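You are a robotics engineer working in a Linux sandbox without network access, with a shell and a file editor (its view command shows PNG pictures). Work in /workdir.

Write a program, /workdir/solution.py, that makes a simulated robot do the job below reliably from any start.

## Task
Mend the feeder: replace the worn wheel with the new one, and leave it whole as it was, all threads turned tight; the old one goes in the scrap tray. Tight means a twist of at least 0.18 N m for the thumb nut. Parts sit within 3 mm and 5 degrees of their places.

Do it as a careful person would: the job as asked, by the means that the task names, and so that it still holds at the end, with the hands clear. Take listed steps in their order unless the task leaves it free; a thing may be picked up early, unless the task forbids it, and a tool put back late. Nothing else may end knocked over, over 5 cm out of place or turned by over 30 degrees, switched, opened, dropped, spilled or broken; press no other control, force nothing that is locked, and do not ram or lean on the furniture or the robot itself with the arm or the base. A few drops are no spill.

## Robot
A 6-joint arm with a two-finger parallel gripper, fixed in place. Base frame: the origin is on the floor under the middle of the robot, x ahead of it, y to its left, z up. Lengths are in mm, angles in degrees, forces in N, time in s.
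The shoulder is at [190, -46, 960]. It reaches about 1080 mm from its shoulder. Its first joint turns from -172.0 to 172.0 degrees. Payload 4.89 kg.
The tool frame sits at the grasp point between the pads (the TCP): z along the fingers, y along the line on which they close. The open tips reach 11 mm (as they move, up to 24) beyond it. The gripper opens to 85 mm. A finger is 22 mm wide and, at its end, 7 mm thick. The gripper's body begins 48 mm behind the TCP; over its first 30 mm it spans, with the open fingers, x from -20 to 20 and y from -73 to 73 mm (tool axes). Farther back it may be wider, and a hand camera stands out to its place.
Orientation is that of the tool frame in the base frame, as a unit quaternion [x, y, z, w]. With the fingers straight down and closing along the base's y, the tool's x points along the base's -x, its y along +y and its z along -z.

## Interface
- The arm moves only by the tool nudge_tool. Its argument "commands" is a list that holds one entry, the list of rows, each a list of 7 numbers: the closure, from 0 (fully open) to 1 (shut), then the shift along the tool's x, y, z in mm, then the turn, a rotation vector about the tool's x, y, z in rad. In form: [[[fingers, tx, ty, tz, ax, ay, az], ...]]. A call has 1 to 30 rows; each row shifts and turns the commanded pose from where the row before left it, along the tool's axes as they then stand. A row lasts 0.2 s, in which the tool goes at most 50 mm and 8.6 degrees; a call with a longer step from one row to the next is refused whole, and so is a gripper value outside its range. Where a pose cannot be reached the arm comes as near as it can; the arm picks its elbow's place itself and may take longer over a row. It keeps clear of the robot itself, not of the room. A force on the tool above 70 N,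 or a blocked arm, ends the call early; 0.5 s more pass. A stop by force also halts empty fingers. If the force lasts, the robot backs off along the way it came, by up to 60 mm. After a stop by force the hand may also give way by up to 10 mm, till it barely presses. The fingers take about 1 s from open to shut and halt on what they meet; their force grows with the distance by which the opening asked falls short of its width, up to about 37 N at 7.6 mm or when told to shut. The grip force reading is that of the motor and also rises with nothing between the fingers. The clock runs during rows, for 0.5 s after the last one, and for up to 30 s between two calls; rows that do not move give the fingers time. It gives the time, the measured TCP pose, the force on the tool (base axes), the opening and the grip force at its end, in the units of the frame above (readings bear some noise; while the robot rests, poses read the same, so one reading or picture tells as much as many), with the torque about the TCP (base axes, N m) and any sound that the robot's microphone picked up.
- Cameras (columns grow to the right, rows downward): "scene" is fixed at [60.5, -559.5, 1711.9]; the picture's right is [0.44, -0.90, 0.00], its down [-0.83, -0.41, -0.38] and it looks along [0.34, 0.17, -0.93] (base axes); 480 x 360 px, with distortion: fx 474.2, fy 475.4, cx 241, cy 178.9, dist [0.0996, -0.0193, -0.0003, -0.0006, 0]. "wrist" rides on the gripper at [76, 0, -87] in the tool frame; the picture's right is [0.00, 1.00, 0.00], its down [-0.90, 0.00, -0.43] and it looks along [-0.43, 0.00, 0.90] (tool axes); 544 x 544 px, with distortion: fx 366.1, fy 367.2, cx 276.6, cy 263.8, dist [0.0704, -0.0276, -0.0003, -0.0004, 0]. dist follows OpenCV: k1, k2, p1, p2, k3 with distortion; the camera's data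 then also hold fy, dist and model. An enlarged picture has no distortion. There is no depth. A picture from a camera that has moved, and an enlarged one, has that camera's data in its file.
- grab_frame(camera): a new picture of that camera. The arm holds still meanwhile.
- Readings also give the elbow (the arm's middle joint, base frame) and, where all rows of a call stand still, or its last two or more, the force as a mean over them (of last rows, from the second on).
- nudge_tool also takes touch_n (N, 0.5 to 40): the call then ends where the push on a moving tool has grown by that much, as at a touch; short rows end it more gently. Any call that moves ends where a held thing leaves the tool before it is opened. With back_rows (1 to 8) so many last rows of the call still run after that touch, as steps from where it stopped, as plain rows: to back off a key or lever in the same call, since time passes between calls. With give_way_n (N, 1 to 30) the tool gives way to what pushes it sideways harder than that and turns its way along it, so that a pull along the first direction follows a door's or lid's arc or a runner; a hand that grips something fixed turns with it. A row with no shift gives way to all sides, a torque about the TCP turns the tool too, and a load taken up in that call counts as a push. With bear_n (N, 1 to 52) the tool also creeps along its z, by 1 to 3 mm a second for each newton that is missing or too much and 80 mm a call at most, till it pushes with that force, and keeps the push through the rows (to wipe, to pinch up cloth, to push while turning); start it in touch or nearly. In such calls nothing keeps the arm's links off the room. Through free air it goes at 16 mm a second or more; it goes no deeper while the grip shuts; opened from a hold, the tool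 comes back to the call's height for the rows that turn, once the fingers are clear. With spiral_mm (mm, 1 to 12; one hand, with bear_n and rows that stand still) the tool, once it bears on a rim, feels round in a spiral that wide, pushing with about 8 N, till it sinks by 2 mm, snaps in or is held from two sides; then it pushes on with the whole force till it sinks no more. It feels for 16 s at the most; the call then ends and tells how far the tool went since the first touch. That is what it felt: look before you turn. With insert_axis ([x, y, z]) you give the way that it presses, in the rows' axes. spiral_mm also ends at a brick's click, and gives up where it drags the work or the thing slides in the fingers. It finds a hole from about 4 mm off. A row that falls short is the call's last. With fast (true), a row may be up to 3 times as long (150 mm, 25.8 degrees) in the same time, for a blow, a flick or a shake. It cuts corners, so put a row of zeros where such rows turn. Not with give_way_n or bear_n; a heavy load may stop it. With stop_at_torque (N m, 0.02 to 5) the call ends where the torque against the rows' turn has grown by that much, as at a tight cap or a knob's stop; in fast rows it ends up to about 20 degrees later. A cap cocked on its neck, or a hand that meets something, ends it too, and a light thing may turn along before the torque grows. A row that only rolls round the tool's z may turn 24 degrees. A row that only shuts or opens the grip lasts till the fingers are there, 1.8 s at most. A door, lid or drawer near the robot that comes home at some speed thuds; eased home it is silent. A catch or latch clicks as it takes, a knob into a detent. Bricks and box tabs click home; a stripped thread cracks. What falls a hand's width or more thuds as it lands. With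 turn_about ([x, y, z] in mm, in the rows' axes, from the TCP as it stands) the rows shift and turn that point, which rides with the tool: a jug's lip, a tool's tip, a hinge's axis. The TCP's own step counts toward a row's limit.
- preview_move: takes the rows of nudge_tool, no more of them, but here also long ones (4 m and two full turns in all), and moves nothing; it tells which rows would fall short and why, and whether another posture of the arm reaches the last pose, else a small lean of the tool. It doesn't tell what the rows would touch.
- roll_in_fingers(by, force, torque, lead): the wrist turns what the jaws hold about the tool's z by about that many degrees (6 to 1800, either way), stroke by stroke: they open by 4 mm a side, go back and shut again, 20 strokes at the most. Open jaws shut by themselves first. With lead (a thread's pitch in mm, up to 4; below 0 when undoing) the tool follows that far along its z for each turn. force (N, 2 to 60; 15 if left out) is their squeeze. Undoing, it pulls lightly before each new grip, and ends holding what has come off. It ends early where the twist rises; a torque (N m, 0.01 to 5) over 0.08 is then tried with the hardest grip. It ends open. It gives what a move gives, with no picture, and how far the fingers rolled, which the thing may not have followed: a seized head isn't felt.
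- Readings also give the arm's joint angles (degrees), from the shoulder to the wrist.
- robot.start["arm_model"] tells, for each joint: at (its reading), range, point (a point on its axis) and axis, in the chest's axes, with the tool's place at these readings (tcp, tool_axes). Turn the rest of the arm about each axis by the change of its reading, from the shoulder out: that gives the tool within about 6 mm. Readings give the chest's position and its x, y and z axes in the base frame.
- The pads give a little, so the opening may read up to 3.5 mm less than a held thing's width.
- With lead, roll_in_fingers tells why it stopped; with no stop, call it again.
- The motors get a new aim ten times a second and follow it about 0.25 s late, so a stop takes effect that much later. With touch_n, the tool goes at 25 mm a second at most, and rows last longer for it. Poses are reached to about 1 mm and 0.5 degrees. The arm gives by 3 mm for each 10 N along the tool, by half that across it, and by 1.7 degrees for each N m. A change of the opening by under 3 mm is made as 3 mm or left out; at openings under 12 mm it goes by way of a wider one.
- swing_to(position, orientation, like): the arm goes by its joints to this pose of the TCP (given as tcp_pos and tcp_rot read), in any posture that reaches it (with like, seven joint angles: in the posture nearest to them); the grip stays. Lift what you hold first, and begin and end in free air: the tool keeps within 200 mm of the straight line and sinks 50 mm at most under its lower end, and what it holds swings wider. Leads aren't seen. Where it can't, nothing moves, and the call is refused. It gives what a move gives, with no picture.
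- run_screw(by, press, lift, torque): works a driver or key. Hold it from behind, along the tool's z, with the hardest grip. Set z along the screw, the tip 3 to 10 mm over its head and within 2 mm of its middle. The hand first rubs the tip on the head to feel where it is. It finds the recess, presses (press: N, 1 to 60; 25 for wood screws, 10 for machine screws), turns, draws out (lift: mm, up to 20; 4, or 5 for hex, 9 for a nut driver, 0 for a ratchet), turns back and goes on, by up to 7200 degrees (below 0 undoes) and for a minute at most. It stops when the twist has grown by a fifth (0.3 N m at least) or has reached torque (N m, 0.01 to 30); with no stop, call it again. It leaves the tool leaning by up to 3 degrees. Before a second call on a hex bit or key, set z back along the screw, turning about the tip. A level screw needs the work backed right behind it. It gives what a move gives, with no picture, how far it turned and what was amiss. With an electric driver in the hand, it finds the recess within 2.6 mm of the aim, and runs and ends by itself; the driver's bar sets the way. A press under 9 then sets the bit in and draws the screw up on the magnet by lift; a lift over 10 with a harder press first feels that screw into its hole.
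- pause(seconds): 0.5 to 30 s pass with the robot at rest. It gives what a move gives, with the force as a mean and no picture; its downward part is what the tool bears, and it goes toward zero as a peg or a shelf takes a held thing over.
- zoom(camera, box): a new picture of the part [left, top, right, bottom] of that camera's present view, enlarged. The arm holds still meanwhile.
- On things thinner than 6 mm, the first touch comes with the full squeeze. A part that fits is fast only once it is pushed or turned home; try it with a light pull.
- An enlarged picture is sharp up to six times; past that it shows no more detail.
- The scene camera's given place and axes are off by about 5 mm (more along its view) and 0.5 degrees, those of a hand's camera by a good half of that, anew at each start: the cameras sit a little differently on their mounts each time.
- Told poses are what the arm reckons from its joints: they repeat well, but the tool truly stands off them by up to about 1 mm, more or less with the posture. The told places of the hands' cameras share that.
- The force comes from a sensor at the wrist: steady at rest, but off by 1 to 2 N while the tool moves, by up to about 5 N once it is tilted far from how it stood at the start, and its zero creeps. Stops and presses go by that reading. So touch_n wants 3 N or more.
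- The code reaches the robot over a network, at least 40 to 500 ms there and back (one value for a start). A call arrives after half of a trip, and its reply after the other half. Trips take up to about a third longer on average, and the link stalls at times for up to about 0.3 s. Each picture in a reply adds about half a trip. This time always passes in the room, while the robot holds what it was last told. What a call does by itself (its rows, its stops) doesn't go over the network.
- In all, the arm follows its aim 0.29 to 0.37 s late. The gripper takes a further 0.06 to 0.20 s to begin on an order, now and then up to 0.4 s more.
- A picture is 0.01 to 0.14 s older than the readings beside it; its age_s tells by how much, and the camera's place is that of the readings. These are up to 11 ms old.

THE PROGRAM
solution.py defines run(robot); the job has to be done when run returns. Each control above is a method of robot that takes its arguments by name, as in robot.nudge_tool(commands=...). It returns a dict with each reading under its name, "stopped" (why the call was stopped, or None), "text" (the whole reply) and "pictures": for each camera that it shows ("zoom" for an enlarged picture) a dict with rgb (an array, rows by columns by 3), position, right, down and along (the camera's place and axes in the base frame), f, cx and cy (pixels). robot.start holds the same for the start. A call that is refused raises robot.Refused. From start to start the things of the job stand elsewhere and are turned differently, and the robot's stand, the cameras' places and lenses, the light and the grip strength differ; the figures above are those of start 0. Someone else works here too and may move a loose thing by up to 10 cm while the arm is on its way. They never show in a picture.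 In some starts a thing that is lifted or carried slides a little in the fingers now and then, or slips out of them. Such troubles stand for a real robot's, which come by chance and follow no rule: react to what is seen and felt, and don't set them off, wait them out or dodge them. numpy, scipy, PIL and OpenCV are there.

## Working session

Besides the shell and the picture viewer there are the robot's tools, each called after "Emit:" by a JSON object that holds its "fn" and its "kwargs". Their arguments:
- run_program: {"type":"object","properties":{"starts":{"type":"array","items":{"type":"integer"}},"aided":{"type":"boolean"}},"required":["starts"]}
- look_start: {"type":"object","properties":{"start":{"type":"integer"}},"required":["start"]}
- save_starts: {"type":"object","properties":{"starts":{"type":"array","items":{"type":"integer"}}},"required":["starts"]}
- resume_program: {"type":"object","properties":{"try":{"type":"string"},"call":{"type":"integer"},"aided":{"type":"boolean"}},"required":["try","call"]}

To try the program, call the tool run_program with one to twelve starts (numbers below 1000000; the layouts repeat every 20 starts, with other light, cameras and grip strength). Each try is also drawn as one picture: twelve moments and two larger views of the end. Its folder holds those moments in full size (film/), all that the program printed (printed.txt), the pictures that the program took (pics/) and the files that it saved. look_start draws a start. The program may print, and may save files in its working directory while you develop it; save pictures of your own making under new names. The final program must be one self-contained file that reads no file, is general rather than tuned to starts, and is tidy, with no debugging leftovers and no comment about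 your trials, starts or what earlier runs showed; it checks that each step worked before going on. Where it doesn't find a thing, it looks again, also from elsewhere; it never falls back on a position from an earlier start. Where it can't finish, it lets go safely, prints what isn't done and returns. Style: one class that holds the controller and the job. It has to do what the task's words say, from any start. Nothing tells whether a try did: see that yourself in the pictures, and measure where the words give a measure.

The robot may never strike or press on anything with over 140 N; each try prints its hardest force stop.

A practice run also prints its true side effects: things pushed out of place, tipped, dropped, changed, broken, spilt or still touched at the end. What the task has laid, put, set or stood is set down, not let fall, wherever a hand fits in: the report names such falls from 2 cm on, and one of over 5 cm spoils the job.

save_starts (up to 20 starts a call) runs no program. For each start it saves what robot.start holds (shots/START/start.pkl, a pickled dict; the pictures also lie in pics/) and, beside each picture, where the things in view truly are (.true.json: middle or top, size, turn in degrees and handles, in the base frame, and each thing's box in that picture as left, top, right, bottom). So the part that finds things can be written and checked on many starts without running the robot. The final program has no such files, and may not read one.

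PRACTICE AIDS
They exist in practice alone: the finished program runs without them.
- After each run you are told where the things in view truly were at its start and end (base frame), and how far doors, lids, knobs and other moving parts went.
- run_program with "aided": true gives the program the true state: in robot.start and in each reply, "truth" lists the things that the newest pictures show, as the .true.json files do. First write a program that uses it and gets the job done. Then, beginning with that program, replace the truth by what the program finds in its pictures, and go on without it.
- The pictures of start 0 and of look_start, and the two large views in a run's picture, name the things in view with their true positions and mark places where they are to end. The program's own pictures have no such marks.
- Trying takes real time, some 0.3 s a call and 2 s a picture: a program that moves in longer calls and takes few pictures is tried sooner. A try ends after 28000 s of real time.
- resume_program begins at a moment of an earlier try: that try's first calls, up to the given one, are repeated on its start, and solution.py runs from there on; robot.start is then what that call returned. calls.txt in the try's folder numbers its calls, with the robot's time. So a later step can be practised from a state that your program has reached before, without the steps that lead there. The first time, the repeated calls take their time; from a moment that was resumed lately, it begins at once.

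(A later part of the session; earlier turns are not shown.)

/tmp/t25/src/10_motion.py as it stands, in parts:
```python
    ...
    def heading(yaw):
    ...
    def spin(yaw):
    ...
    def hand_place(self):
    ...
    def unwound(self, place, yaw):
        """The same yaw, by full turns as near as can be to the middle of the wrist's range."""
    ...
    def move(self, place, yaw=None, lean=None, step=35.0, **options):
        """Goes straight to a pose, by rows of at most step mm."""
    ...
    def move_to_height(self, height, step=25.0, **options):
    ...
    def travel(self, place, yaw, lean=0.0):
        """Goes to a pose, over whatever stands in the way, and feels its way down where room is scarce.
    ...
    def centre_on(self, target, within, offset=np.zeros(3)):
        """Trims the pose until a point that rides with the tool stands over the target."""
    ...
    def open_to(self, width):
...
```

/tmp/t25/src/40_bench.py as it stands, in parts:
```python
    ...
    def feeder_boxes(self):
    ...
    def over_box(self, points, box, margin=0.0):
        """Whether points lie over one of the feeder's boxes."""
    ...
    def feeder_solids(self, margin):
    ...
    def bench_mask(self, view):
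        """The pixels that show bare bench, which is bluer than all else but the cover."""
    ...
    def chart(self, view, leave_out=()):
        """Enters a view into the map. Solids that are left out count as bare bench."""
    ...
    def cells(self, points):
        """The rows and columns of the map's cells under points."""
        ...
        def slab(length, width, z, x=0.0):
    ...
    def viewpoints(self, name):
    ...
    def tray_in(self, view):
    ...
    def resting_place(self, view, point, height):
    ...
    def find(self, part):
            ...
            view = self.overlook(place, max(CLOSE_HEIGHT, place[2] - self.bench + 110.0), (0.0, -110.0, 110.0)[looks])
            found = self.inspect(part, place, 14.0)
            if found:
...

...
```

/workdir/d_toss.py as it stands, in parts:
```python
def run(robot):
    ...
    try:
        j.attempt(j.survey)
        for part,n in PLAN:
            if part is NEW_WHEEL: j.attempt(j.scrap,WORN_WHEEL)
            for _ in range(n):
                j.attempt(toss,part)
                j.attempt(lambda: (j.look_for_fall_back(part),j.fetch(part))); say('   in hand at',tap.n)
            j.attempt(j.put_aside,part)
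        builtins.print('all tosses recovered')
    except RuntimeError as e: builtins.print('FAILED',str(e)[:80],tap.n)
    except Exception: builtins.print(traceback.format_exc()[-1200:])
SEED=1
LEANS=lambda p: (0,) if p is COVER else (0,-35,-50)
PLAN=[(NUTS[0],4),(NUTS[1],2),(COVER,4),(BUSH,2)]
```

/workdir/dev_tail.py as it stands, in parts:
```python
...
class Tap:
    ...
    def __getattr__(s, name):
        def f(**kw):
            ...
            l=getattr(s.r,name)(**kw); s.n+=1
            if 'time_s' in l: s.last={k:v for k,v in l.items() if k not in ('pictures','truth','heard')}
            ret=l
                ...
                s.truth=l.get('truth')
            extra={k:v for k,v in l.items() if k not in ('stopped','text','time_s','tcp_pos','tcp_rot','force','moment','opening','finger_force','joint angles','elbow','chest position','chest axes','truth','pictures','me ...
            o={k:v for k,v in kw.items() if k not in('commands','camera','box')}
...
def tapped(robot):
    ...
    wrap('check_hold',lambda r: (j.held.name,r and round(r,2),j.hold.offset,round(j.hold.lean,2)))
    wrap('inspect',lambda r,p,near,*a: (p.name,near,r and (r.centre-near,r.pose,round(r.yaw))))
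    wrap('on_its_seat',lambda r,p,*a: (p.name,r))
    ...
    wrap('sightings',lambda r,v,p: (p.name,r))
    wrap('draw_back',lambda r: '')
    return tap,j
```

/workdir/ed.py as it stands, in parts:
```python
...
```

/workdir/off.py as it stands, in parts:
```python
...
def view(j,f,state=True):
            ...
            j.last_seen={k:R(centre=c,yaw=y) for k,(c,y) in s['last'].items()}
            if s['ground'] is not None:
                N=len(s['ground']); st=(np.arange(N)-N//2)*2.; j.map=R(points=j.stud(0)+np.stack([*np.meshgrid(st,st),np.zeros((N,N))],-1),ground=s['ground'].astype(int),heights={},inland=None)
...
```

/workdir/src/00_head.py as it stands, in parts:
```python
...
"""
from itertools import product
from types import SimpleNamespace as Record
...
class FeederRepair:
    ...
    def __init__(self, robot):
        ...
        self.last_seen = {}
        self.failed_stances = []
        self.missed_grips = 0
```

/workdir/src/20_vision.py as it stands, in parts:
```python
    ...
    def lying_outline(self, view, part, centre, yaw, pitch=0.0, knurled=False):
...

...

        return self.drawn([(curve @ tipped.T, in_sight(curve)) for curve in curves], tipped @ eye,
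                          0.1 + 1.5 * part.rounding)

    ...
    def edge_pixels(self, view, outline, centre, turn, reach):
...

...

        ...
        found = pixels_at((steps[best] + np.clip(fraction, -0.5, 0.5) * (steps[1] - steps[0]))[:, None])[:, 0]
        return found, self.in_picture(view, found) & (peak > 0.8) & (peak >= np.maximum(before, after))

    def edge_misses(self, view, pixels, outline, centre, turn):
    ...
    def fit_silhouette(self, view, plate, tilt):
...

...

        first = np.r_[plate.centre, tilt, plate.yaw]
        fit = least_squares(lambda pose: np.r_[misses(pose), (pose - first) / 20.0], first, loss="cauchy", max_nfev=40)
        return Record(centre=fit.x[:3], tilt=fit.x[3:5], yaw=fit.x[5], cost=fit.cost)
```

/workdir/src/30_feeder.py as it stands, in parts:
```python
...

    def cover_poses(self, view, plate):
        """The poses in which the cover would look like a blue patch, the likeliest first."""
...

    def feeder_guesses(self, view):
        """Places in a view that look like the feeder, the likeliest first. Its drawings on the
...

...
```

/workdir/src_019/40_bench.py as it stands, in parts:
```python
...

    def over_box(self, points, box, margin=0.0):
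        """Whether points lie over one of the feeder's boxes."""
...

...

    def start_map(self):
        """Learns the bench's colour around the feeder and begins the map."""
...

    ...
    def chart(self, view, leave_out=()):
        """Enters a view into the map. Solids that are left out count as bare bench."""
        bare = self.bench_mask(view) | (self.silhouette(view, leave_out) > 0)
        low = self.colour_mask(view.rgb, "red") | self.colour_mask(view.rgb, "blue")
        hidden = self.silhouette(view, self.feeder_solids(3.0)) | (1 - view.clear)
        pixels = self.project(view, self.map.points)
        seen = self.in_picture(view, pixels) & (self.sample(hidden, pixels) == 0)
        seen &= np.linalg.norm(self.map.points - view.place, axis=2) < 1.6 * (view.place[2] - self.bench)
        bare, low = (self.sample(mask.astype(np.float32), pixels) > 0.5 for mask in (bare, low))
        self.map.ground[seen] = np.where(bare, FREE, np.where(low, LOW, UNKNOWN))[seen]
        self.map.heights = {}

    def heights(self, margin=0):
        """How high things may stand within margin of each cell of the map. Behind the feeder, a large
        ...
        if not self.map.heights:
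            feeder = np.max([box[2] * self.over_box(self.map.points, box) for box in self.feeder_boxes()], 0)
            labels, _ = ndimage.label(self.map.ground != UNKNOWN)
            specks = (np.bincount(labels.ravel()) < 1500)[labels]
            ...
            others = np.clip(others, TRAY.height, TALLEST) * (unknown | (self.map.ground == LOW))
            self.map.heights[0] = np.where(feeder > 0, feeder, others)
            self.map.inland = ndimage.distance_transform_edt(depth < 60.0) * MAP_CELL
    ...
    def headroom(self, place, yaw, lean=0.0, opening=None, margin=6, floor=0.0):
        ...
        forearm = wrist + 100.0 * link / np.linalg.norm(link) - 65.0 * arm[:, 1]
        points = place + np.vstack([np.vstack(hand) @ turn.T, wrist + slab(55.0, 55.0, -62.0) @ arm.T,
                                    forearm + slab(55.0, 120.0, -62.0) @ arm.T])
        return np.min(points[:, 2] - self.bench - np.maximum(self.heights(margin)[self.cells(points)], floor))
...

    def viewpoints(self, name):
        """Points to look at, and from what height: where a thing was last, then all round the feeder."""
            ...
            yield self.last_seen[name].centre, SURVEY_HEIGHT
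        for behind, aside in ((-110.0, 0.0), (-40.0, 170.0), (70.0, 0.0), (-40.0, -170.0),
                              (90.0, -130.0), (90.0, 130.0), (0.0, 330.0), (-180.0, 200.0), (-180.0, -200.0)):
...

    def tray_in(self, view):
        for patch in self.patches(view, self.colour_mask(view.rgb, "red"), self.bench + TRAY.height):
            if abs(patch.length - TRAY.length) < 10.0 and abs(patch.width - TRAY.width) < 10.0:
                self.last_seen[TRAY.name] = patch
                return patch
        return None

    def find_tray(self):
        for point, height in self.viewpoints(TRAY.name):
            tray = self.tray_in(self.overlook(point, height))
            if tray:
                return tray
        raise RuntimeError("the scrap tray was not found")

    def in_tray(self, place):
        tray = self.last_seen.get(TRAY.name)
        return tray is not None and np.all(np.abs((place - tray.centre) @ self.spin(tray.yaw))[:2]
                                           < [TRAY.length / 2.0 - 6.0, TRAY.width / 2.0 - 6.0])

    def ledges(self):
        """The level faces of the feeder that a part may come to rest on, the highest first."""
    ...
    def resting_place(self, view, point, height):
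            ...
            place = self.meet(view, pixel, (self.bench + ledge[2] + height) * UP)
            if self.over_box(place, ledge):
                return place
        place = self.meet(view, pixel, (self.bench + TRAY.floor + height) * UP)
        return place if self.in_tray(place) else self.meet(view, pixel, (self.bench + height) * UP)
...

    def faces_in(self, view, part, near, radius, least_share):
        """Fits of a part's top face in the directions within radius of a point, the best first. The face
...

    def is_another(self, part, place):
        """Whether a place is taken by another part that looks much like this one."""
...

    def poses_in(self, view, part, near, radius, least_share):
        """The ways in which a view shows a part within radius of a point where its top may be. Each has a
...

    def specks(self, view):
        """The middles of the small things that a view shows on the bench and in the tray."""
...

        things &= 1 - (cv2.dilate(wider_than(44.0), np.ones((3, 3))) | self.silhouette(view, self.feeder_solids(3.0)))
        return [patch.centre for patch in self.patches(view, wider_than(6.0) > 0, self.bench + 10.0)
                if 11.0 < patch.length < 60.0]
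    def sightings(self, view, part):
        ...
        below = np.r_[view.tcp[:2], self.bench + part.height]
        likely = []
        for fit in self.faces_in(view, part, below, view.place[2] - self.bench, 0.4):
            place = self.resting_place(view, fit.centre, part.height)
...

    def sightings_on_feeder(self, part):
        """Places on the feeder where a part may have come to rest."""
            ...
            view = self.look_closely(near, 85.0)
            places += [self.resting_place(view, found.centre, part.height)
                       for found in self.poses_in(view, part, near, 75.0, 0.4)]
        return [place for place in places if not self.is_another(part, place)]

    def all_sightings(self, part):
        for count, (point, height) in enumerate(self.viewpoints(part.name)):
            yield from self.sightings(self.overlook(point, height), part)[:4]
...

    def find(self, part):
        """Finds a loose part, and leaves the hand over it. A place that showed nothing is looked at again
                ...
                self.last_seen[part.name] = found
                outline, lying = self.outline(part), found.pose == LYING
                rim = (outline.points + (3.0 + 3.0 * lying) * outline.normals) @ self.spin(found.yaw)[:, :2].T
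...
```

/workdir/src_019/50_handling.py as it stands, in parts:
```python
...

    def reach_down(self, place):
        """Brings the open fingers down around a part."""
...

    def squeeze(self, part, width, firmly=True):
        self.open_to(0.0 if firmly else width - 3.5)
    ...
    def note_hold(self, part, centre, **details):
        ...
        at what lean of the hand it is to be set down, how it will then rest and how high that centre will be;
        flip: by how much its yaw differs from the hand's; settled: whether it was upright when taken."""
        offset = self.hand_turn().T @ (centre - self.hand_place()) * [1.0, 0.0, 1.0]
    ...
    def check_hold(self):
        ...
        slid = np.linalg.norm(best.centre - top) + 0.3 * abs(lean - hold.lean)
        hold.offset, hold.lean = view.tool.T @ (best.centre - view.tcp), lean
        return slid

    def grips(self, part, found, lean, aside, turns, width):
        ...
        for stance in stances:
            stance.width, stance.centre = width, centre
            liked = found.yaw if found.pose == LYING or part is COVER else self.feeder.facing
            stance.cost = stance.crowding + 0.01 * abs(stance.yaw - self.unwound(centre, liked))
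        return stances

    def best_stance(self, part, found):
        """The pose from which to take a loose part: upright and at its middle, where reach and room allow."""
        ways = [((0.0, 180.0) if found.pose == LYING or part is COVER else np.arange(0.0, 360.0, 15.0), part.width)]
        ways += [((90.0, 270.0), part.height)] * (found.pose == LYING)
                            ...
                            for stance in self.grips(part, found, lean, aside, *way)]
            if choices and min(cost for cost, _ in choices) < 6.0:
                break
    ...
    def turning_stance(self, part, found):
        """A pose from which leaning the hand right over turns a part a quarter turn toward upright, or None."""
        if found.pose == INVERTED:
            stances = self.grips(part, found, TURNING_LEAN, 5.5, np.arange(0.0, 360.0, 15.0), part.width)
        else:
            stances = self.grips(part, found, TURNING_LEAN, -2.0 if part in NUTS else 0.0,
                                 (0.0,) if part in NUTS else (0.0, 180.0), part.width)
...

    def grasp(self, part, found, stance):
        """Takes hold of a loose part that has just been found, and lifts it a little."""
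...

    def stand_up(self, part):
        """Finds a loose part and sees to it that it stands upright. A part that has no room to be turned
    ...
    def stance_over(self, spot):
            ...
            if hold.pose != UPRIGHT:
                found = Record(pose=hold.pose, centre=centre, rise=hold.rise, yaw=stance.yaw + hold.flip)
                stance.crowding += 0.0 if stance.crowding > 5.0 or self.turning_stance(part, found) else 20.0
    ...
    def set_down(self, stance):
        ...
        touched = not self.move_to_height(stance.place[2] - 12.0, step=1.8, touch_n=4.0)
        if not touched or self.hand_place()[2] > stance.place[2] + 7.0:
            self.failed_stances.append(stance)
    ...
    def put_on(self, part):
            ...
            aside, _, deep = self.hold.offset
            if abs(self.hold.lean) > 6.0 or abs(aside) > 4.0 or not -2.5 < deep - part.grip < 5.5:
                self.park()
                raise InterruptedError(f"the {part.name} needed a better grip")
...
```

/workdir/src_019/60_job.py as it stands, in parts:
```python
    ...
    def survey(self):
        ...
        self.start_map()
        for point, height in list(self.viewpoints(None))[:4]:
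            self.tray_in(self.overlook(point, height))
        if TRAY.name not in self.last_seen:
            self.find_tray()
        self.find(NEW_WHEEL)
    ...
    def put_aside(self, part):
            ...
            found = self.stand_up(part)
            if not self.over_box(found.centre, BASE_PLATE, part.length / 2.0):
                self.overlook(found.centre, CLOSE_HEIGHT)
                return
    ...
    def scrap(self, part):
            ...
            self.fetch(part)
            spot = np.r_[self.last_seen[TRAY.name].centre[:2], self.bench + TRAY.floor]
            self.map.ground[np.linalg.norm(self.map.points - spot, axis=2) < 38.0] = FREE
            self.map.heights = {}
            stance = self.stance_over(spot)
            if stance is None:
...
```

```bash
cd /workdir; python3 - <<'E'
from ed import edit
edit('20_vision.py',[
('''        fit = least_squares(lambda pose: np.r_[misses(pose), (pose - first) / 20.0], first, loss="cauchy", max_nfev=40)
''','''        changes = np.array([60.0, 60.0, 120.0, 45.0, 45.0, 30.0])
        fit = least_squares(lambda pose: np.r_[misses(pose), 2.0 * (pose - first) / changes], first,
                            bounds=(first - changes, first + changes), loss="soft_l1", f_scale=0.4, max_nfev=40)
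'''),
])
E
sed -i 's/ps\[:2\]/ps[:3]/' t27.py; python3 t27.py 019_start3:693 019_start3:697 019_start18:811 019_start18:813 018_start14:513
```

```text
019_start3:693 look<l<overlook<all_ [([500.0, 350.0, 765.0], 17, 10.0)]
   111 54 [502.39 352.68 764.93] [-0.19 16.8 ] 9 28.1 -> [500.43 350.77 771.51] 18.4 0.9 0.84 0.13
   111 54 [502.39 352.66 765.09] [-0.17 16.9 ] 9 28.1 -> [500.43 350.77 771.52] 18.4 0.9 0.84 0.13
   111 54 [502.39 352.69 764.9 ] [-0.32 16.79] 9 28.8 -> [500.44 350.77 771.5 ] 18.4 0.9 0.84 0.13
019_start3:697 look<l<overlook<all_ [([500.0, 350.0, 765.0], 17, 10.0)]
   111 57 [491.89 350.79 772.99] [  8.65 -35.6 ] 5 31.9 -> [489.67 348.39 795.12] 45.4 0.4 0.34 0.11
   111 57 [501.71 352.52 772.83] [-0.13 20.97] 9 44.2 -> [499.98 351.13 773.76] 19.3 0.83 0.82 0.11
   111 57 [501.75 352.6  772.06] [-0.25 20.69] 9 44.3 -> [500.   351.15 773.6 ] 19.2 0.83 0.82 0.11
   130 38 [844.29 691.42 743.65] [-22.81  -8.24] 8 90.0 -> [808.22 657.02 782.35] 22.9 0.3 0.28 0.25
   130 38 [836.67 684.02 751.94] [-24.01  -7.41] 8 90.0 -> [836.33 683.65 752.15] 25.9 0.28 0.19 0.25
   130 38 [848.29 682.81 757.05] [-18.94 -31.68] -11 91.7 -> [824.92 662.62 777.82] 50.1 0.34 0.33 0.25
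019_start18:811 look<l<overlook<find []
   113 42 [529.06 435.71 746.83] [-8.58 -0.51] 164 8.7 -> [529.3  435.83 747.82] 1.2 1.0 1.0 0.31
   113 42 [529.12 435.66 746.99] [-8.55 -0.89] 164 9.1 -> [529.3  435.83 747.82] 1.2 1.0 1.0 0.31
   113 42 [529.05 435.73 746.77] [-8.58 -0.38] 164 9.2 -> [529.3  435.83 747.81] 1.2 1.0 1.0 0.31
   101 60 [792.46 602.68 753.71] [ 7.59 -6.9 ] 143 156.8 -> [814.68 617.51 735.44] 4.0 0.23 0.21 0.32
   101 60 [794.54 604.69 751.68] [ 7.17 -7.2 ] 143 157.1 -> [769.31 585.05 772.96] 14.4 0.3 0.28 0.32
   101 60 [788.74 602.06 754.78] [60.71 -0.32] 132 159.3 -> [787.39 603.78 754.05] 62.2 0.4 0.4 0.32
019_start18:813 look_closely<inspect []
   113 43 [529.46 437.01 746.68] [3.35 0.91] 164 6.1 -> [529.24 436.02 748.46] 0.2 1.0 1.0 0.25
   113 43 [529.45 437.01 746.64] [3.24 1.01] 164 6.5 -> [529.24 436.02 748.46] 0.2 1.0 1.0 0.25
   113 43 [529.46 437.01 746.72] [3.44 0.83] 164 6.6 -> [529.24 436.02 748.46] 0.2 1.0 1.0 0.25
018_start14:513 look_closely<inspect [([326.0, -672.0, 744.0], 180, -61.0)]
   113 42 [ 326.48 -672.77  749.16] [ 0.02 -1.33] 119 2.9 -> [ 325.97 -672.41  749.01] 0.3 1.0 1.0 0.27
   113 42 [ 326.48 -672.77  749.2 ] [ 0.   -1.37] 119 3.3 -> [ 325.97 -672.41  749.02] 0.3 1.0 1.0 0.27
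   113 42 [ 326.48 -672.78  749.13] [ 0.03 -1.29] 119 3.4 -> [ 325.97 -672.41  749.01] 0.3 1.0 1.0 0.27
```

```bash
cd /workdir; python3 - <<'E'
from ed import edit
edit('20_vision.py',[
('''        return Record(centre=fit.x[:3], tilt=fit.x[3:5], yaw=fit.x[5], cost=fit.cost)
''','''        return fit.x[:3], self.outline(COVER), fit.x[5], fit.x[3:5]
'''),
])
edit('30_feeder.py',[
(('    def cover_poses','    def feeder_guesses'),''),
])
edit('40_bench.py',[
(('    def over_box','    def start_map'),'''    def over_box(self, points, thing, box, margin=0.0):
        """Whether points lie over one of the boxes of the feeder or the tray."""
        local = ((points - thing.centre) @ self.spin(thing.yaw))[..., :2]
        lows, highs = np.transpose(box[:2])
        return np.all((local >= lows - margin) & (local <= highs + margin), -1)

    def covered_by(self, view, thing, boxes):
        """The pixels of a view that boxes of the feeder or the tray cover, with a margin."""
        foot, wider = np.r_[thing.centre[:2], self.bench], np.array([-3.0, 3.0])
        solids = [self.box(along + wider, across + wider, (0.0, height + 3.0)) for along, across, height in boxes]
        return self.silhouette(view, [foot + solid @ self.spin(thing.yaw).T for solid in solids])

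'''),
(('        bare = self.bench_mask(view) | (self.silhouette','        pixels = self.project(view, self.map.points)'),
'''        bare = self.bench_mask(view) | (self.silhouette(view, leave_out) > 0)
        red = ndimage.binary_dilation(self.colour_mask(view.rgb, "red"), iterations=2)
        self.tray = self.tray_in(view) or self.tray
        if self.tray:
            bare |= red & (self.covered_by(view, self.tray, [TRAY_FLOOR, *TRAY_WALLS]) > 0)
        low = red | self.colour_mask(view.rgb, "blue")
        hidden = self.covered_by(view, self.feeder, self.feeder_boxes()) | (1 - view.clear)
'''),
('''    def heights(self, margin=0):''','''    def box_heights(self, thing, boxes):
        return np.max([box[2] * self.over_box(self.map.points, thing, box) for box in boxes], 0)

    def heights(self, margin=0):'''),
('''            feeder = np.max([box[2] * self.over_box(self.map.points, box) for box in self.feeder_boxes()], 0)
''','''            feeder = self.box_heights(self.feeder, self.feeder_boxes())
            tray = self.box_heights(self.tray, [TRAY_FLOOR, *TRAY_WALLS]) if self.tray else 0.0
'''),
('np.where(feeder > 0, feeder, others)','np.where(feeder > 0, feeder, np.maximum(others, tray))'),
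('''wrist + slab(55.0, 55.0, -62.0) @ arm.T,
                                    forearm + slab(55.0, 120.0, -62.0) @ arm.T])''','''wrist + slab(55.0, 55.0, -80.0) @ arm.T,
                                    forearm + slab(55.0, 120.0, -80.0) @ arm.T])'''),
(('    def viewpoints','        for behind, aside in'),'''    def viewpoints(self, last=None):
        """Points to look at, and from what height: where a thing was last, then all round the feeder."""
        if last:
            yield last.centre, CLOSE_HEIGHT
            yield last.centre, SURVEY_HEIGHT
'''),
(('    def tray_in','    def ledges'),'''    def tray_in(self, view):
        """The tray, if a view shows all of it. Its near walls add to its patch, so it is placed by the far ones."""
        for patch in self.patches(view, self.colour_mask(view.rgb, "red"), self.bench + TRAY.height):
            excess = np.array([patch.length - TRAY.length, patch.width - TRAY.width, 0.0])
            if -5.0 < excess.min() and excess.max() < 16.0 and self.in_picture(view, patch.pixels).all():
                axes = self.spin(patch.yaw)
                patch.centre += axes @ (np.sign((patch.centre - view.place) @ axes) * excess / 2.0)
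                return patch
        return None

    def find_tray(self):
        if not any(self.tray_in(self.overlook(*viewpoint)) for viewpoint in self.viewpoints(self.tray)):
            raise RuntimeError("the scrap tray was not found")

    def in_tray(self, place):
        return self.tray is not None and self.over_box(place, self.tray, TRAY_FLOOR, -6.0)

'''),
('''            if self.over_box(place, ledge):''','''            if self.over_box(place, self.feeder, ledge):'''),
('(self.bench + TRAY.floor + height)','(self.bench + TRAY_FLOOR[2] + height)'),
(('    def faces_in','    def is_another'),'''    def faces_in(self, view, part, near, radius, least_share, least_score=0.35):
        """Fits of a part's top face in the directions within radius of a point, the best first. The face
        is taken to lie level unless a tilt fits clearly better. The nuts mirror what is near them, so
        their colour counts only where the fit is in doubt."""
        outline, starts, fits = self.outline(part), [], []
        if part is not COVER:
            starts = self.likely_places(view, [(outline, 0.0)], near, radius, least_score)[:8]
        for plate in self.blue_plates(view, near[2]) if part is COVER else []:
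            if np.linalg.norm(plate.centre - near) < radius + 30.0:
                level = [(outline, plate.yaw + turn) for turn in range(-4, 5)]
                starts += self.likely_places(view, level, plate.centre, 10.0)[:1]
                starts += [self.fit_silhouette(view, plate, tilt)
                           for tilt in ((0.0, 0.0), (0.0, 35.0), (0.0, -35.0), (45.0, 0.0), (-45.0, 0.0))]
        for start in starts:
            level, free = self.fit_face(view, *start[:3], depth_slack=0.3), self.fit_face(view, *start, tilt_slack=2.0)
            fit = free if free.share > level.share + 0.12 else level
            face = fit.centre + 0.75 * outline.points[outline.group > 0] @ fit.turn[:, :2].T
            if fit.least_share > least_share and fit.turn[2, 2] > (0.25 if part is COVER else 0.85):
                if (part in NUTS and fit.least_share > 0.7) or self.has_colour(view, face, part.colour):
                    fits.append(fit)
        return sorted(fits, key=lambda fit: -fit.share)

    def face_place(self, view, part, fit):
        """Where a fitted top face is, or None if it cannot be there. What a ring rests on tells its height
        better than its size in the picture does."""
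        if part is COVER:
            return fit.centre if 2.0 < fit.centre[2] - self.bench < 135.0 else None
        place = self.resting_place(view, fit.centre, part.height + part.face / 2.0 * np.linalg.norm(fit.turn[:2, 2]))
        above = fit.centre[2] - place[2]
        if abs(above) < 0.05 * np.linalg.norm(place - view.place):
            return place
        return fit.centre if 0.0 < above < 25.0 else None

    def upright_in(self, view, part, near, radius, least_share=0.5):
        """Finds of a part that stands within radius of a point, the best first. A find's centre is the middle
        of an upright part's top, else of its widest stretch; rise is that centre's height over the ground."""
        for fit in self.faces_in(view, part, near, radius, least_share, 0.6):
            centre = self.face_place(view, part, fit)
            if centre is not None:
                yield Record(pose=UPRIGHT, centre=centre, rise=part.height, yaw=fit.yaw, normal=fit.turn[:, 2])

    def inverted_in(self, view, nut, near, radius):
        rise = (nut.height - nut.collar) / 2.0
        for top, _, _ in self.likely_places(view, [(self.inverted_outline(view, nut, near), 0.0)], near, radius, 0.66):
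            fit = self.fit_face(view, top, self.inverted_outline(view, nut, top), 0.0, depth_slack=0.3)
            top = self.face_place(view, nut, fit)
            if fit.share > 0.6 and top is not None:
                yield Record(pose=INVERTED, centre=top + (rise - nut.height) * UP, rise=rise, yaw=0.0, normal=UP)

    def lying_in(self, view, part, near, radius, pitches=(0.0,)):
        is_nut, pose, rise = part in NUTS, ASKEW if any(pitches) else LYING, part.face / 2.0
        near = self.resting_place(view, near, rise)
        outlines = [(self.lying_outline(view, part, near, yaw, pitch, knurled=is_nut), yaw)
                    for pitch in pitches for yaw in np.arange(0.0, 360.0, 6.0 if pose == LYING else 9.0)
                    if is_nut or yaw < 180.0]
        least_score = (0.47 if is_nut else 0.68) + 0.03 * (pose == ASKEW)
        for centre, outline, yaw in self.likely_places(view, outlines, near, radius, least_score)[:4]:
            fit = self.fit_face(view, centre, self.lying_outline(view, part, centre, yaw, outline.pitch), yaw,
                                depth_slack=0.01)
            body = fit.centre + 0.5 * fit.outline.points @ fit.turn[:, :2].T
            if fit.share > 0.6 and (is_nut or self.has_colour(view, body, part.colour)):
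                yield Record(pose=pose, centre=fit.centre, rise=rise, yaw=fit.yaw, normal=UP)

'''),
(('    def poses_in','    def specks'),'''    def poses_in(self, view, part, near, radius, least_share=0.5):
        """Finds of a part in any of the poses in which it rests on level ground."""
        return chain(self.inverted_in(view, part, near, radius) if part in NUTS else [],
                     self.upright_in(view, part, near, radius, least_share),
                     self.lying_in(view, part, near, radius) if part is not COVER else [])

    def inspect(self, part, near, radius):
        """Looks closely for a part near a point."""
        view = self.look_closely(near, radius + 0.7 * part.length)
        askew = self.lying_in(view, part, near, radius, (-60.0, -35.0, 35.0, 60.0)) if part is not COVER else []
        return next((found for found in chain(self.poses_in(view, part, near, radius), askew)
                     if not self.is_another(part, found.centre)), None)

'''),
('''        things &= 1 - (cv2.dilate(wider_than(44.0), np.ones((3, 3))) | self.silhouette(view, self.feeder_solids(3.0)))
''','''        things &= 1 - cv2.dilate(wider_than(44.0), np.ones((3, 3)))
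        things &= 1 - self.covered_by(view, self.feeder, self.feeder_boxes())
'''),
(('        likely = []\n','    def sightings_on_feeder'),'''        fits = self.faces_in(view, part, below, view.place[2] - self.bench, 0.4)
        likely = [place for place in (self.face_place(view, part, fit) for fit in fits) if place is not None]
        taken = [seen.centre for name, seen in self.last_seen.items() if name != part.name]
        if part is COVER:
            likely, specks = likely[:1], [plate.centre for plate in self.blue_plates(view, below[2])]
        else:
            specks = self.specks(view)
        others = [self.resting_place(view, speck, part.height) for speck in specks
                  if all(np.linalg.norm((speck - place)[:2]) > 14.0 for place in taken + likely)]
        return [place for places in (likely, others)
                for place in sorted(places, key=lambda place: np.linalg.norm((place - last)[:2]))
                if not self.is_another(part, place)
                and (self.heights()[self.cells(place)] < 60.0 or self.over_box(place, self.feeder, DECK, 20.0))]

'''),
('''            places += [self.resting_place(view, found.centre, part.height)
                       for found in self.poses_in(view, part, near, 75.0, 0.4)]
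''','''            places += [found.centre for found in self.poses_in(view, part, near, 75.0, 0.4)][:3]
'''),
('enumerate(self.viewpoints(part.name))','enumerate(self.viewpoints(self.last_seen.get(part.name)))'),
(('                outline, lying = self.outline(part)','                return found\n            in_vain'),
'''                self.chart(view, [self.solid_around(part, found)])
'''),
('''    def find(self, part):''','''    def solid_around(self, part, found):
        """A convex solid that holds a found part, with a margin."""
        outline, on_edge = self.outline(part), found.pose in (LYING, ASKEW)
        rim = (outline.points + (6.0 if on_edge else 3.0) * outline.normals) @ self.spin(found.yaw)[:, :2].T
        foot = found.centre - found.rise * UP + rim - (rim @ found.normal)[:, None] * found.normal
        return np.vstack([foot, foot + (part.width if on_edge else part.height) * UP])

    def find(self, part):'''),
])
edit('20_vision.py',[
('''        return self.drawn([(curve @ tipped.T, in_sight(curve)) for curve in curves], tipped @ eye,
                          0.1 + 1.5 * part.rounding)''','''        outline = self.drawn([(curve @ tipped.T, in_sight(curve)) for curve in curves], tipped @ eye,
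                             0.1 + 1.5 * part.rounding)
        outline.pitch = pitch
        return outline'''),
])
edit('00_head.py',[('from itertools import product','from itertools import chain, product')])
edit('50_handling.py',[
(('    def reach_down','    def squeeze'),'''    def reach_down(self, place, short=3.0):
        """Brings the open fingers down around a part. They may stop so much short, on what lies beside it."""
        self.centre_on(place, within=0.8)
        if not self.move(place, step=4.0, touch_n=5.0):
            if self.hand_place()[2] > place[2] + short:
                raise InterruptedError("the fingers met something on their way down")
            self.move(self.hand_place() + 1.5 * UP)
            return
        for _ in range(2):
            if np.linalg.norm(place - self.hand_place()) > 1.1 and not self.now["stopped"]:
                self.move(place, step=2.0, touch_n=5.0)

'''),
('settled: whether it was upright when taken.','settled: whether all that is known for sure.'),
('''        hold.offset, hold.lean = view.tool.T @ (best.centre - view.tcp), lean
''','''        hold.offset, hold.lean, hold.settled = view.tool.T @ (best.centre - view.tcp), lean, True
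'''),
('''            stance.width, stance.centre = width, centre
            liked = found.yaw if found.pose == LYING or part is COVER else self.feeder.facing
            stance.cost = stance.crowding + 0.01 * abs(stance.yaw - self.unwound(centre, liked))
''','''            ahead, sideways, _ = np.degrees(np.arcsin(np.clip(found.normal @ self.spin(stance.yaw), -1.0, 1.0)))
            stance.width, stance.centre, stance.depth, stance.level_lean = width, centre, depth, lean + ahead
            liked = found.yaw if found.pose in (LYING, ASKEW) or part is COVER else self.feeder.facing
            stance.cost = (stance.crowding + 0.2 * abs(stance.level_lean) + 0.2 * abs(sideways)
                           + 0.01 * abs(stance.yaw - self.unwound(centre, liked)))
'''),
(('        ways = [((0.0, 180.0)','            if choices and min'),'''        is_round = found.pose in (UPRIGHT, INVERTED) and part is not COVER
        ways = [(np.arange(0.0, 360.0, 15.0) if is_round else (0.0, 180.0), part.width)]
        ways += [((90.0, 270.0), part.height)] * (found.pose == LYING)
        poses = list(product((0.0, -6.0, 6.0), (0.0, 10.0, 18.0, 26.0, -15.0)))
        if part is COVER and found.normal[2] > 0.995:
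            poses += [(aside, 0.0) for aside in (-20.0, 20.0, -36.0, 36.0)]
        choices = []
        for aside, lean in poses:
            for way in ways:
                choices += [(stance.cost + 6.0 * bool(lean or aside) + 0.1 * abs(aside), stance)
                            for stance in self.grips(part, found, lean, aside, *way)]
'''),
('''        if found.pose == INVERTED:
            stances = self.grips(part, found, TURNING_LEAN, 5.5, np.arange(0.0, 360.0, 15.0), part.width)
        else:
''','''        stances = []
        if found.pose == INVERTED:
            stances = self.grips(part, found, TURNING_LEAN, 5.5, np.arange(0.0, 360.0, 15.0), part.width)
        elif found.pose == LYING:
'''),
(('    def grasp(','    def stand_up'),'''    def draw_out(self, part, found):
        """Draws a part that is hemmed in toward the open, with the shut finger tips on its top."""
        top = found.centre + {UPRIGHT: 0.0, INVERTED: part.height - found.rise}.get(found.pose, found.rise) * UP
        room = ndimage.distance_transform_edt(self.heights() < 5.0)
        yaws = found.yaw + np.arange(0.0, 360.0, 180.0 if found.pose == LYING else 20.0)
        reach = np.linspace(0.0, 0.4 * part.width + 18.0, 5)[:, None]
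        way = max((reach * self.heading(yaw) for yaw in yaws), key=lambda way: room[self.cells(top + way)].sum())
        stances = [stance for lean in (0.0, 15.0)
                   for stance in self.stances(top, TIP_REACH * UP, lean, np.arange(0.0, 360.0, 30.0), 0.0)]
        if stances:
            stance = min(stances, key=lambda stance: stance.crowding + 0.1 * stance.lean)
            self.open_to(0.0)
            self.travel(stance.place + 25.0 * UP, stance.yaw, stance.lean)
            if not self.move(stance.place - 4.0 * UP, step=3.0, touch_n=3.0):
                self.move(self.hand_place() + way[-1], step=1.5, bear_n=4.0)

    def grasp(self, part, found, stance):
        """Takes hold of a loose part that has just been found, and lifts it a little. A part that the
        fingers do not get around is drawn out instead."""
        hemmed_in = (stance.crowding > 30.0, False, found.pose != LYING)[self.missed_grips % 3]
        self.missed_grips += 1
        if hemmed_in and found.centre[2] < self.bench + DECK[2]:
            self.draw_out(part, found)
            raise InterruptedError(f"the {part.name} had to be drawn into the open")
        self.failed_stances.append(stance)
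        self.open_to(stance.width + 11.0)
        self.travel(stance.place + 30.0 * UP, stance.yaw, stance.lean)
        near = None
        if found.pose == UPRIGHT:
            view = self.look_closely(found.centre, 8.0 + 0.7 * part.length)
            near = next(self.upright_in(view, part, found.centre, 8.0, 0.4), None)
        shift = near.centre - found.centre if near else np.zeros(3)
        if np.linalg.norm(shift) > 14.0:
            raise InterruptedError(f"the {part.name} is not where it was seen")
        if near and part is COVER:
            self.move(self.hand_place(), stance.yaw + (near.yaw - stance.yaw + 90.0) % 180.0 - 90.0)
        self.reach_down(stance.place + shift, max(3.0, stance.depth - 4.0))
        self.squeeze(part, stance.width)
        self.failed_stances.pop()
        self.missed_grips = 0
        self.note_hold(part, stance.centre + shift, pose=LYING if found.pose == ASKEW else found.pose, rise=found.rise,
                       lean=stance.level_lean, flip=90.0 * (round((found.yaw - stance.yaw) / 90.0) % 4),
                       settled=near is not None and near.normal[2] > 0.995)
        self.move_to_height(self.hand_place()[2] + 22.0, step=8.0)

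'''),
('''found = Record(pose=hold.pose, centre=centre, rise=hold.rise, yaw=stance.yaw + hold.flip)''',
 '''found = Record(pose=hold.pose, centre=centre, rise=hold.rise, yaw=stance.yaw + hold.flip, normal=UP)'''),
('''self.hand_place()[2] > stance.place[2] + 7.0:''','''self.hand_place()[2] > stance.place[2] + (7.0 if self.hold.settled else 14.0):'''),
('''            if abs(self.hold.lean) > 6.0 or abs(aside) > 4.0 or not -2.5 < deep - part.grip < 5.5:
''','''            square = self.hold.settled and abs(self.hold.lean) < 6.0
            if not square or abs(aside) > 4.0 or not -2.5 < deep - part.grip < 5.5:
'''),
])
edit('60_job.py',[
('''        for point, height in list(self.viewpoints(None))[:4]:
            self.tray_in(self.overlook(point, height))
        if TRAY.name not in self.last_seen:
''','''        for viewpoint in list(self.viewpoints())[:4]:
            self.overlook(*viewpoint)
        if self.tray is None:
'''),
('''            if not self.over_box(found.centre, BASE_PLATE, part.length / 2.0):
''','''            spine = np.linspace(-0.5, 0.5, 5)[:, None] * (part.length - part.width) * self.heading(found.yaw)
            if not self.heights(part.width / 2.0 + 12.0)[self.cells(found.centre + spine)].any():
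'''),
(('            spot = np.r_[self.last_seen[TRAY','            stance = self.stance_over(spot)'),
'''            spot = np.r_[self.tray.centre[:2], self.bench + TRAY_FLOOR[2]]
'''),
])
E
grep -n "over_box\|feeder_solids\|TRAY\.\|fit_face(" src/*.py | cut -c1-170
python3 - <<'E'
s=open('/workdir/dev_tail.py').read()
s=s.replace("last={k:","tray=j.tray and (j.tray.centre,j.tray.yaw), last={k:")
s=s.replace("wrap('draw_back'","wrap('draw_out',lambda r,p,f: (p.name,f.pose,f.centre))\n    wrap('draw_back'")
s=s.replace("(r.centre-near,r.pose,round(r.yaw))","(r.centre-near,r.pose,round(r.yaw),round(np.degrees(np.arccos(min(1,r.normal[2])))))")
s=s.replace("""not k.startswith(('joints allow','stopped'))}""","""not k.startswith(('joints allow','stopped','hardest press'))}
            if any('leant' in k for k in extra): import builtins; builtins.print('   LEANT',s.n,[k for k in extra if 'leant' in k])""")
open('/workdir/dev_tail.py','w').write(s)
s=open('/workdir/off.py').read()
s=s.replace("            if s['ground'] is not None:","            t=s.get('tray') or s['last'].get('scrap tray'); j.tray=t and R(centre=t[0],yaw=t[1]); j.last_seen.pop('scrap tray',None)\n            if s['ground'] is not None:")
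open('/workdir/off.py','w').write(s)
E
```

```text
src/00_head.py:55:TRAY_WALLS = [(along, across, TRAY.height)
src/20_vision.py:287:    def fit_face(self, view, start, outline, yaw, tilt=(0.0, 0.0), depth_slack=4.0, tilt_slack=0.01):
src/30_feeder.py:72:        faces = [self.fit_face(view, best[1] + side * best[2], self.outline(NUT), 0.0) for side in (-1.0, 1.0)]
src/30_feeder.py:76:        return [self.fit_face(view, start, self.outline(NUT, bore_only=True), 0.0) for start in starts]
src/40_bench.py:12:    def over_box(self, points, thing, box, margin=0.0):
src/40_bench.py:58:        return np.max([box[2] * self.over_box(self.map.points, thing, box) for box in boxes], 0)
src/40_bench.py:76:            others = np.clip(others, TRAY.height, TALLEST) * (unknown | (self.map.ground == LOW))
src/40_bench.py:155:        for patch in self.patches(view, self.colour_mask(view.rgb, "red"), self.bench + TRAY.height):
src/40_bench.py:156:            excess = np.array([patch.length - TRAY.length, patch.width - TRAY.width, 0.0])
src/40_bench.py:168:        return self.tray is not None and self.over_box(place, self.tray, TRAY_FLOOR, -6.0)
src/40_bench.py:179:            if self.over_box(place, self.feeder, ledge):
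src/40_bench.py:210:            level, free = self.fit_face(view, *start[:3], depth_slack=0.3), self.fit_face(view, *start, tilt_slack=2.0)
src/40_bench.py:240:            fit = self.fit_face(view, top, self.inverted_outline(view, nut, top), 0.0, depth_slack=0.3)
src/40_bench.py:253:            fit = self.fit_face(view, centre, self.lying_outline(view, part, centre, yaw, outline.pitch), yaw,
src/40_bench.py:310:                and (self.heights()[self.cells(place)] < 60.0 or self.over_box(place, self.feeder, DECK, 20.0))]
```

```bash
cd /workdir; python3 - <<'E'
from ed import edit
edit('50_handling.py',[('''step=1.5, bear_n=4.0)
''','''step=1.5, bear_n=4.0)
            self.move_to_height(self.hand_place()[2] + 15.0, step=5.0)
''')])
E
cat > t29.py <<'E'
from off import *
from multiprocessing import Pool
import time
from collections import Counter
cv2.setNumThreads(1)
rows=pickle.load(open('zooms.pkl','rb'))
P={p.name:p for p in (*S.NUTS,S.COVER,S.BUSH,S.WORN_WHEEL,S.NEW_WHEEL)}
def one(x):
    r,n,name,near,none,g,t=x; part=P[name]
    j=job(r); v=view(j,f'{r}/v{n:03d}.pkl'); j.look_closely=lambda *a: v; t0=time.time()
    f=next(j.upright_in(v,part,near,8,.4),None) if g else j.inspect(part,near,14.)
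    err=None
    if f and t:
        c=f.centre-(f.normal*part.height/2 if f.pose==S.UPRIGHT else -2.5*S.UP if f.pose==S.INVERTED else -part.collar/2*j.heading(f.yaw)); err=np.round(c-t['centre'],1)
    return r[5:],n,name[-8:],t and t['tilt'],g,f and f.pose,err,round(time.time()-t0,1)
if __name__=='__main__':
    seen=Counter(); sel=[]
    for x in rows:
        k=(x[0],x[2],x[5],x[6] and tuple(np.round(np.array(x[6]['centre'])/8)))
        seen[k]+=1
        if (x[6] and seen[k]<=(3 if 8<x[6]['tilt']<172 else 1)) or (not x[6] and seen[k] in (2,9)): sel.append(x)
    print(len(sel))
    with Pool(2) as p: res=p.map(one,sel,2)
    pickle.dump(res,open('t29.pkl','wb'))
    print(Counter(('nut' in x[2],x[3] and round(x[3]/30)*30,x[5]) for x in res))
    for x in res:
        want=None if x[3] is None else 'upright' if x[3]<9 or (x[3]>171 and 'nut' not in x[2]) else 'upside down' if x[3]>171 else 'on its side' if x[3]==90 else 'askew'
        if (x[5]!=want and not (x[4] and want=='on its side') and not (want is None and x[5]=='upright')) or (x[6] is not None and np.abs(x[6]).max()>3.2): print(*x)
    print(np.percentile([x[7] for x in res],[50,90,100]))
E
OMP_NUM_THREADS=1 timeout 575 python3 t29.py
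```

```text
344
Counter({(False, 0, 'upright'): 115, (True, 0, 'upright'): 91, (True, None, None): 32, (True, 90, 'on its side'): 30, (True, 180, 'upside down'): 13, (False, 90, 'on its side'): 12, (False, 180, 'upright'): 10, (False, 90, None): 8, (False, None, 'upright'): 7, (False, None, None): 4, (True, 0, None): 4, (True, 90, None): 4, (True, None, 'upside down'): 3, (True, 90, 'askew'): 3, (True, 150, None): 2, (True, 60, 'askew'): 2, (False, 0, None): 1, (True, None, 'upright'): 1, (True, 150, 'askew'): 1, (True, 60, 'on its side'): 1})
016_start8 405 cover 0 True None None 0.0
018_start3 704 humb nut 0 False None None 2.6
018_start5 169 humb nut 90 False None None 2.2
018_start5 184 humb nut 90 False None None 2.4
018_start5 204 humb nut 90 False None None 2.3
018_start9 164 humb nut 0 False None None 2.2
018_start9 513 humb nut None False upside down None 0.2
019_start0 193 humb nut 151 False None None 2.2
019_start0 250 humb nut 151 False None None 2.3
019_start12 148 humb nut 0 True None None 0.0
019_start12 474 humb nut 0 True None None 0.0
019_start18 191 humb nut 90 False askew [0.5 9.7 0.3] 2.2
019_start18 266 humb nut None False upside down None 0.2
019_start19 142 humb nut 90 False askew [-0.9  8.7  0.1] 1.8
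019_start3 226 humb nut None False upside down None 0.2
019_start3 616 humb nut 90 False askew [2.1 8.9 0.5] 2.3
019_start5 354 humb nut 57 False askew [ 1.1 -1.9 -5.4] 2.2
019_start5 367 humb nut 57 False askew [-2.1 -0.7 -5.4] 2.3
019_start5 389 humb nut 57 False on its side [ 0.3 -7.  -5.4] 0.8
[0.3 2.2 2.7]
```

```bash
cd /workdir; python3 mont.py m.png 260 6 runs/019_start18/v191.jpg runs/019_start19/v142.jpg runs/019_start3/v616.jpg runs/018_start3/v704.jpg runs/018_start9/v164.jpg runs/018_start5/v169.jpg; python3 - <<'E'
import pickle
for x in pickle.load(open('/workdir/t25.pkl','rb')):
    if (x[0],x[1]) in (('019_start18',191),('019_start19',142),('019_start3',616),('018_start5',169)): print(x[0],x[1],{k:v[:3] for k,v in x[5].items()},x[6],x[5][0][3])
E
```

```text
018_start5 169 {-60: (0.43, 0.7, 272), -35: (0.37, 0.71, 256), 0: (0.43, 0.71, 344), 35: (0.35, 0.69, 80), 60: (0.44, 0.7, 96), 'up': (0.41, 0.43, 0.51), 'inv': (0.35, 0.5)} [506.0, -618.0, 752.0] [ 503.6938183  -617.75464125  751.49975001]
019_start18 191 {-60: (0.52, 0.89, 288), -35: (0.41, 0.88, 288), 0: (0.35, 0.84, 280), 35: (0.39, 0.93, 96), 60: (0.46, 0.95, 112), 'up': (0.54, 0.67, 0.67), 'inv': (0.36, 0.65)} [446.0, 357.0, 752.0] [445.33334818 360.21517433 752.29997278]
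019_start19 142 {-60: (0.49, 0.95, 312), -35: (0.5, 0.87, 304), 0: (0.46, 0.9, 288), 35: (0.45, 0.94, 120), 60: (0.44, 0.93, 136), 'up': (0.4, 0.64, 0.67), 'inv': (0.32, 0.69)} [443.0, 347.0, 752.0] [442.32087658 348.92158194 752.09967771]
019_start3 616 {-60: (0.55, 0.89, 304), -35: (0.49, 0.89, 280), 0: (0.46, 0.9, 264), 35: (0.47, 0.89, 104), 60: (0.51, 0.82, 120), 'up': (0.43, 0.61, 0.67), 'inv': (0.39, 0.54)} [785.0, 184.0, 752.0] [785.01493804 188.00445655 752.49987194]
```

View /workdir/m.png

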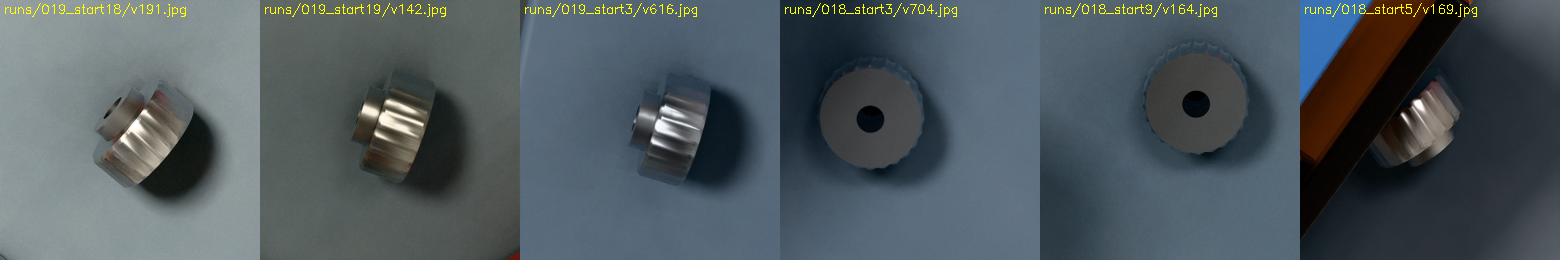

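```bash
cd /workdir; python3 - <<'E'
from ed import edit
edit('40_bench.py',[
('least_score = (0.47 if is_nut else 0.68) + 0.03 * (pose == ASKEW)','least_score = (0.45 if is_nut else 0.66) + 0.05 * (pose == ASKEW)'),
('found = self.inspect(part, place, 14.0)','found = self.inspect(part, place, 18.0)'),
])
s=open('d_toss.py').read()
a=s.index("    try:\n        j.attempt(j.survey)")
s=s[:a]+'''    res=[]
    try:
        j.attempt(j.survey)
        for part,n in PLAN(rnd):
            k=0
            try:
                if part is NEW_WHEEL: j.attempt(j.scrap,WORN_WHEEL)
                for k in range(n):
                    j.attempt(toss,part)
                    j.attempt(lambda: (j.look_for_fall_back(part),j.fetch(part))); say('   in hand at',tap.n)
                j.attempt(j.put_aside,part)
                if n: res.append(f'{part.name} {n}/{n}')
            except RuntimeError as e: res.append(f'{part.name} FAILED at toss {k+1}: {str(e)[:60]} {tap.n}'); say('FAILED',e)
    except Exception: builtins.print(traceback.format_exc()[-1200:])
    builtins.print('; '.join(res))
SEED=2
LEANS=lambda p: (0,) if p is COVER else (0,-35)
PLAN=lambda rnd:[(NUTS[0],1),(NUTS[1],1),(COVER,6),(BUSH,2),(NEW_WHEEL,2)]
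'''
open('d_toss.py','w').write(s)
E
./build.sh d_toss.py
```

```text
Traceback (most recent call last):
  File "<string>", line 1, in <module>
    import ast;ast.parse(open('solution.py').read())
               ~~~~~~~~~^^^^^^^^^^^^^^^^^^^^^^^^^^^^
    return compile(source, filename, mode, flags,
                   _feature_version=feature_version, optimize=optimize)
  File "<unknown>", line 1595
    if 'time_s' in l: s.tray=j.tray and (j.tray.centre,j.tray.yaw), last={k:v for k,v in l.items() if k not in ('pictures','truth','heard')}
                      ^^^^^^
SyntaxError: cannot assign to attribute here. Maybe you meant '==' instead of '='?
```

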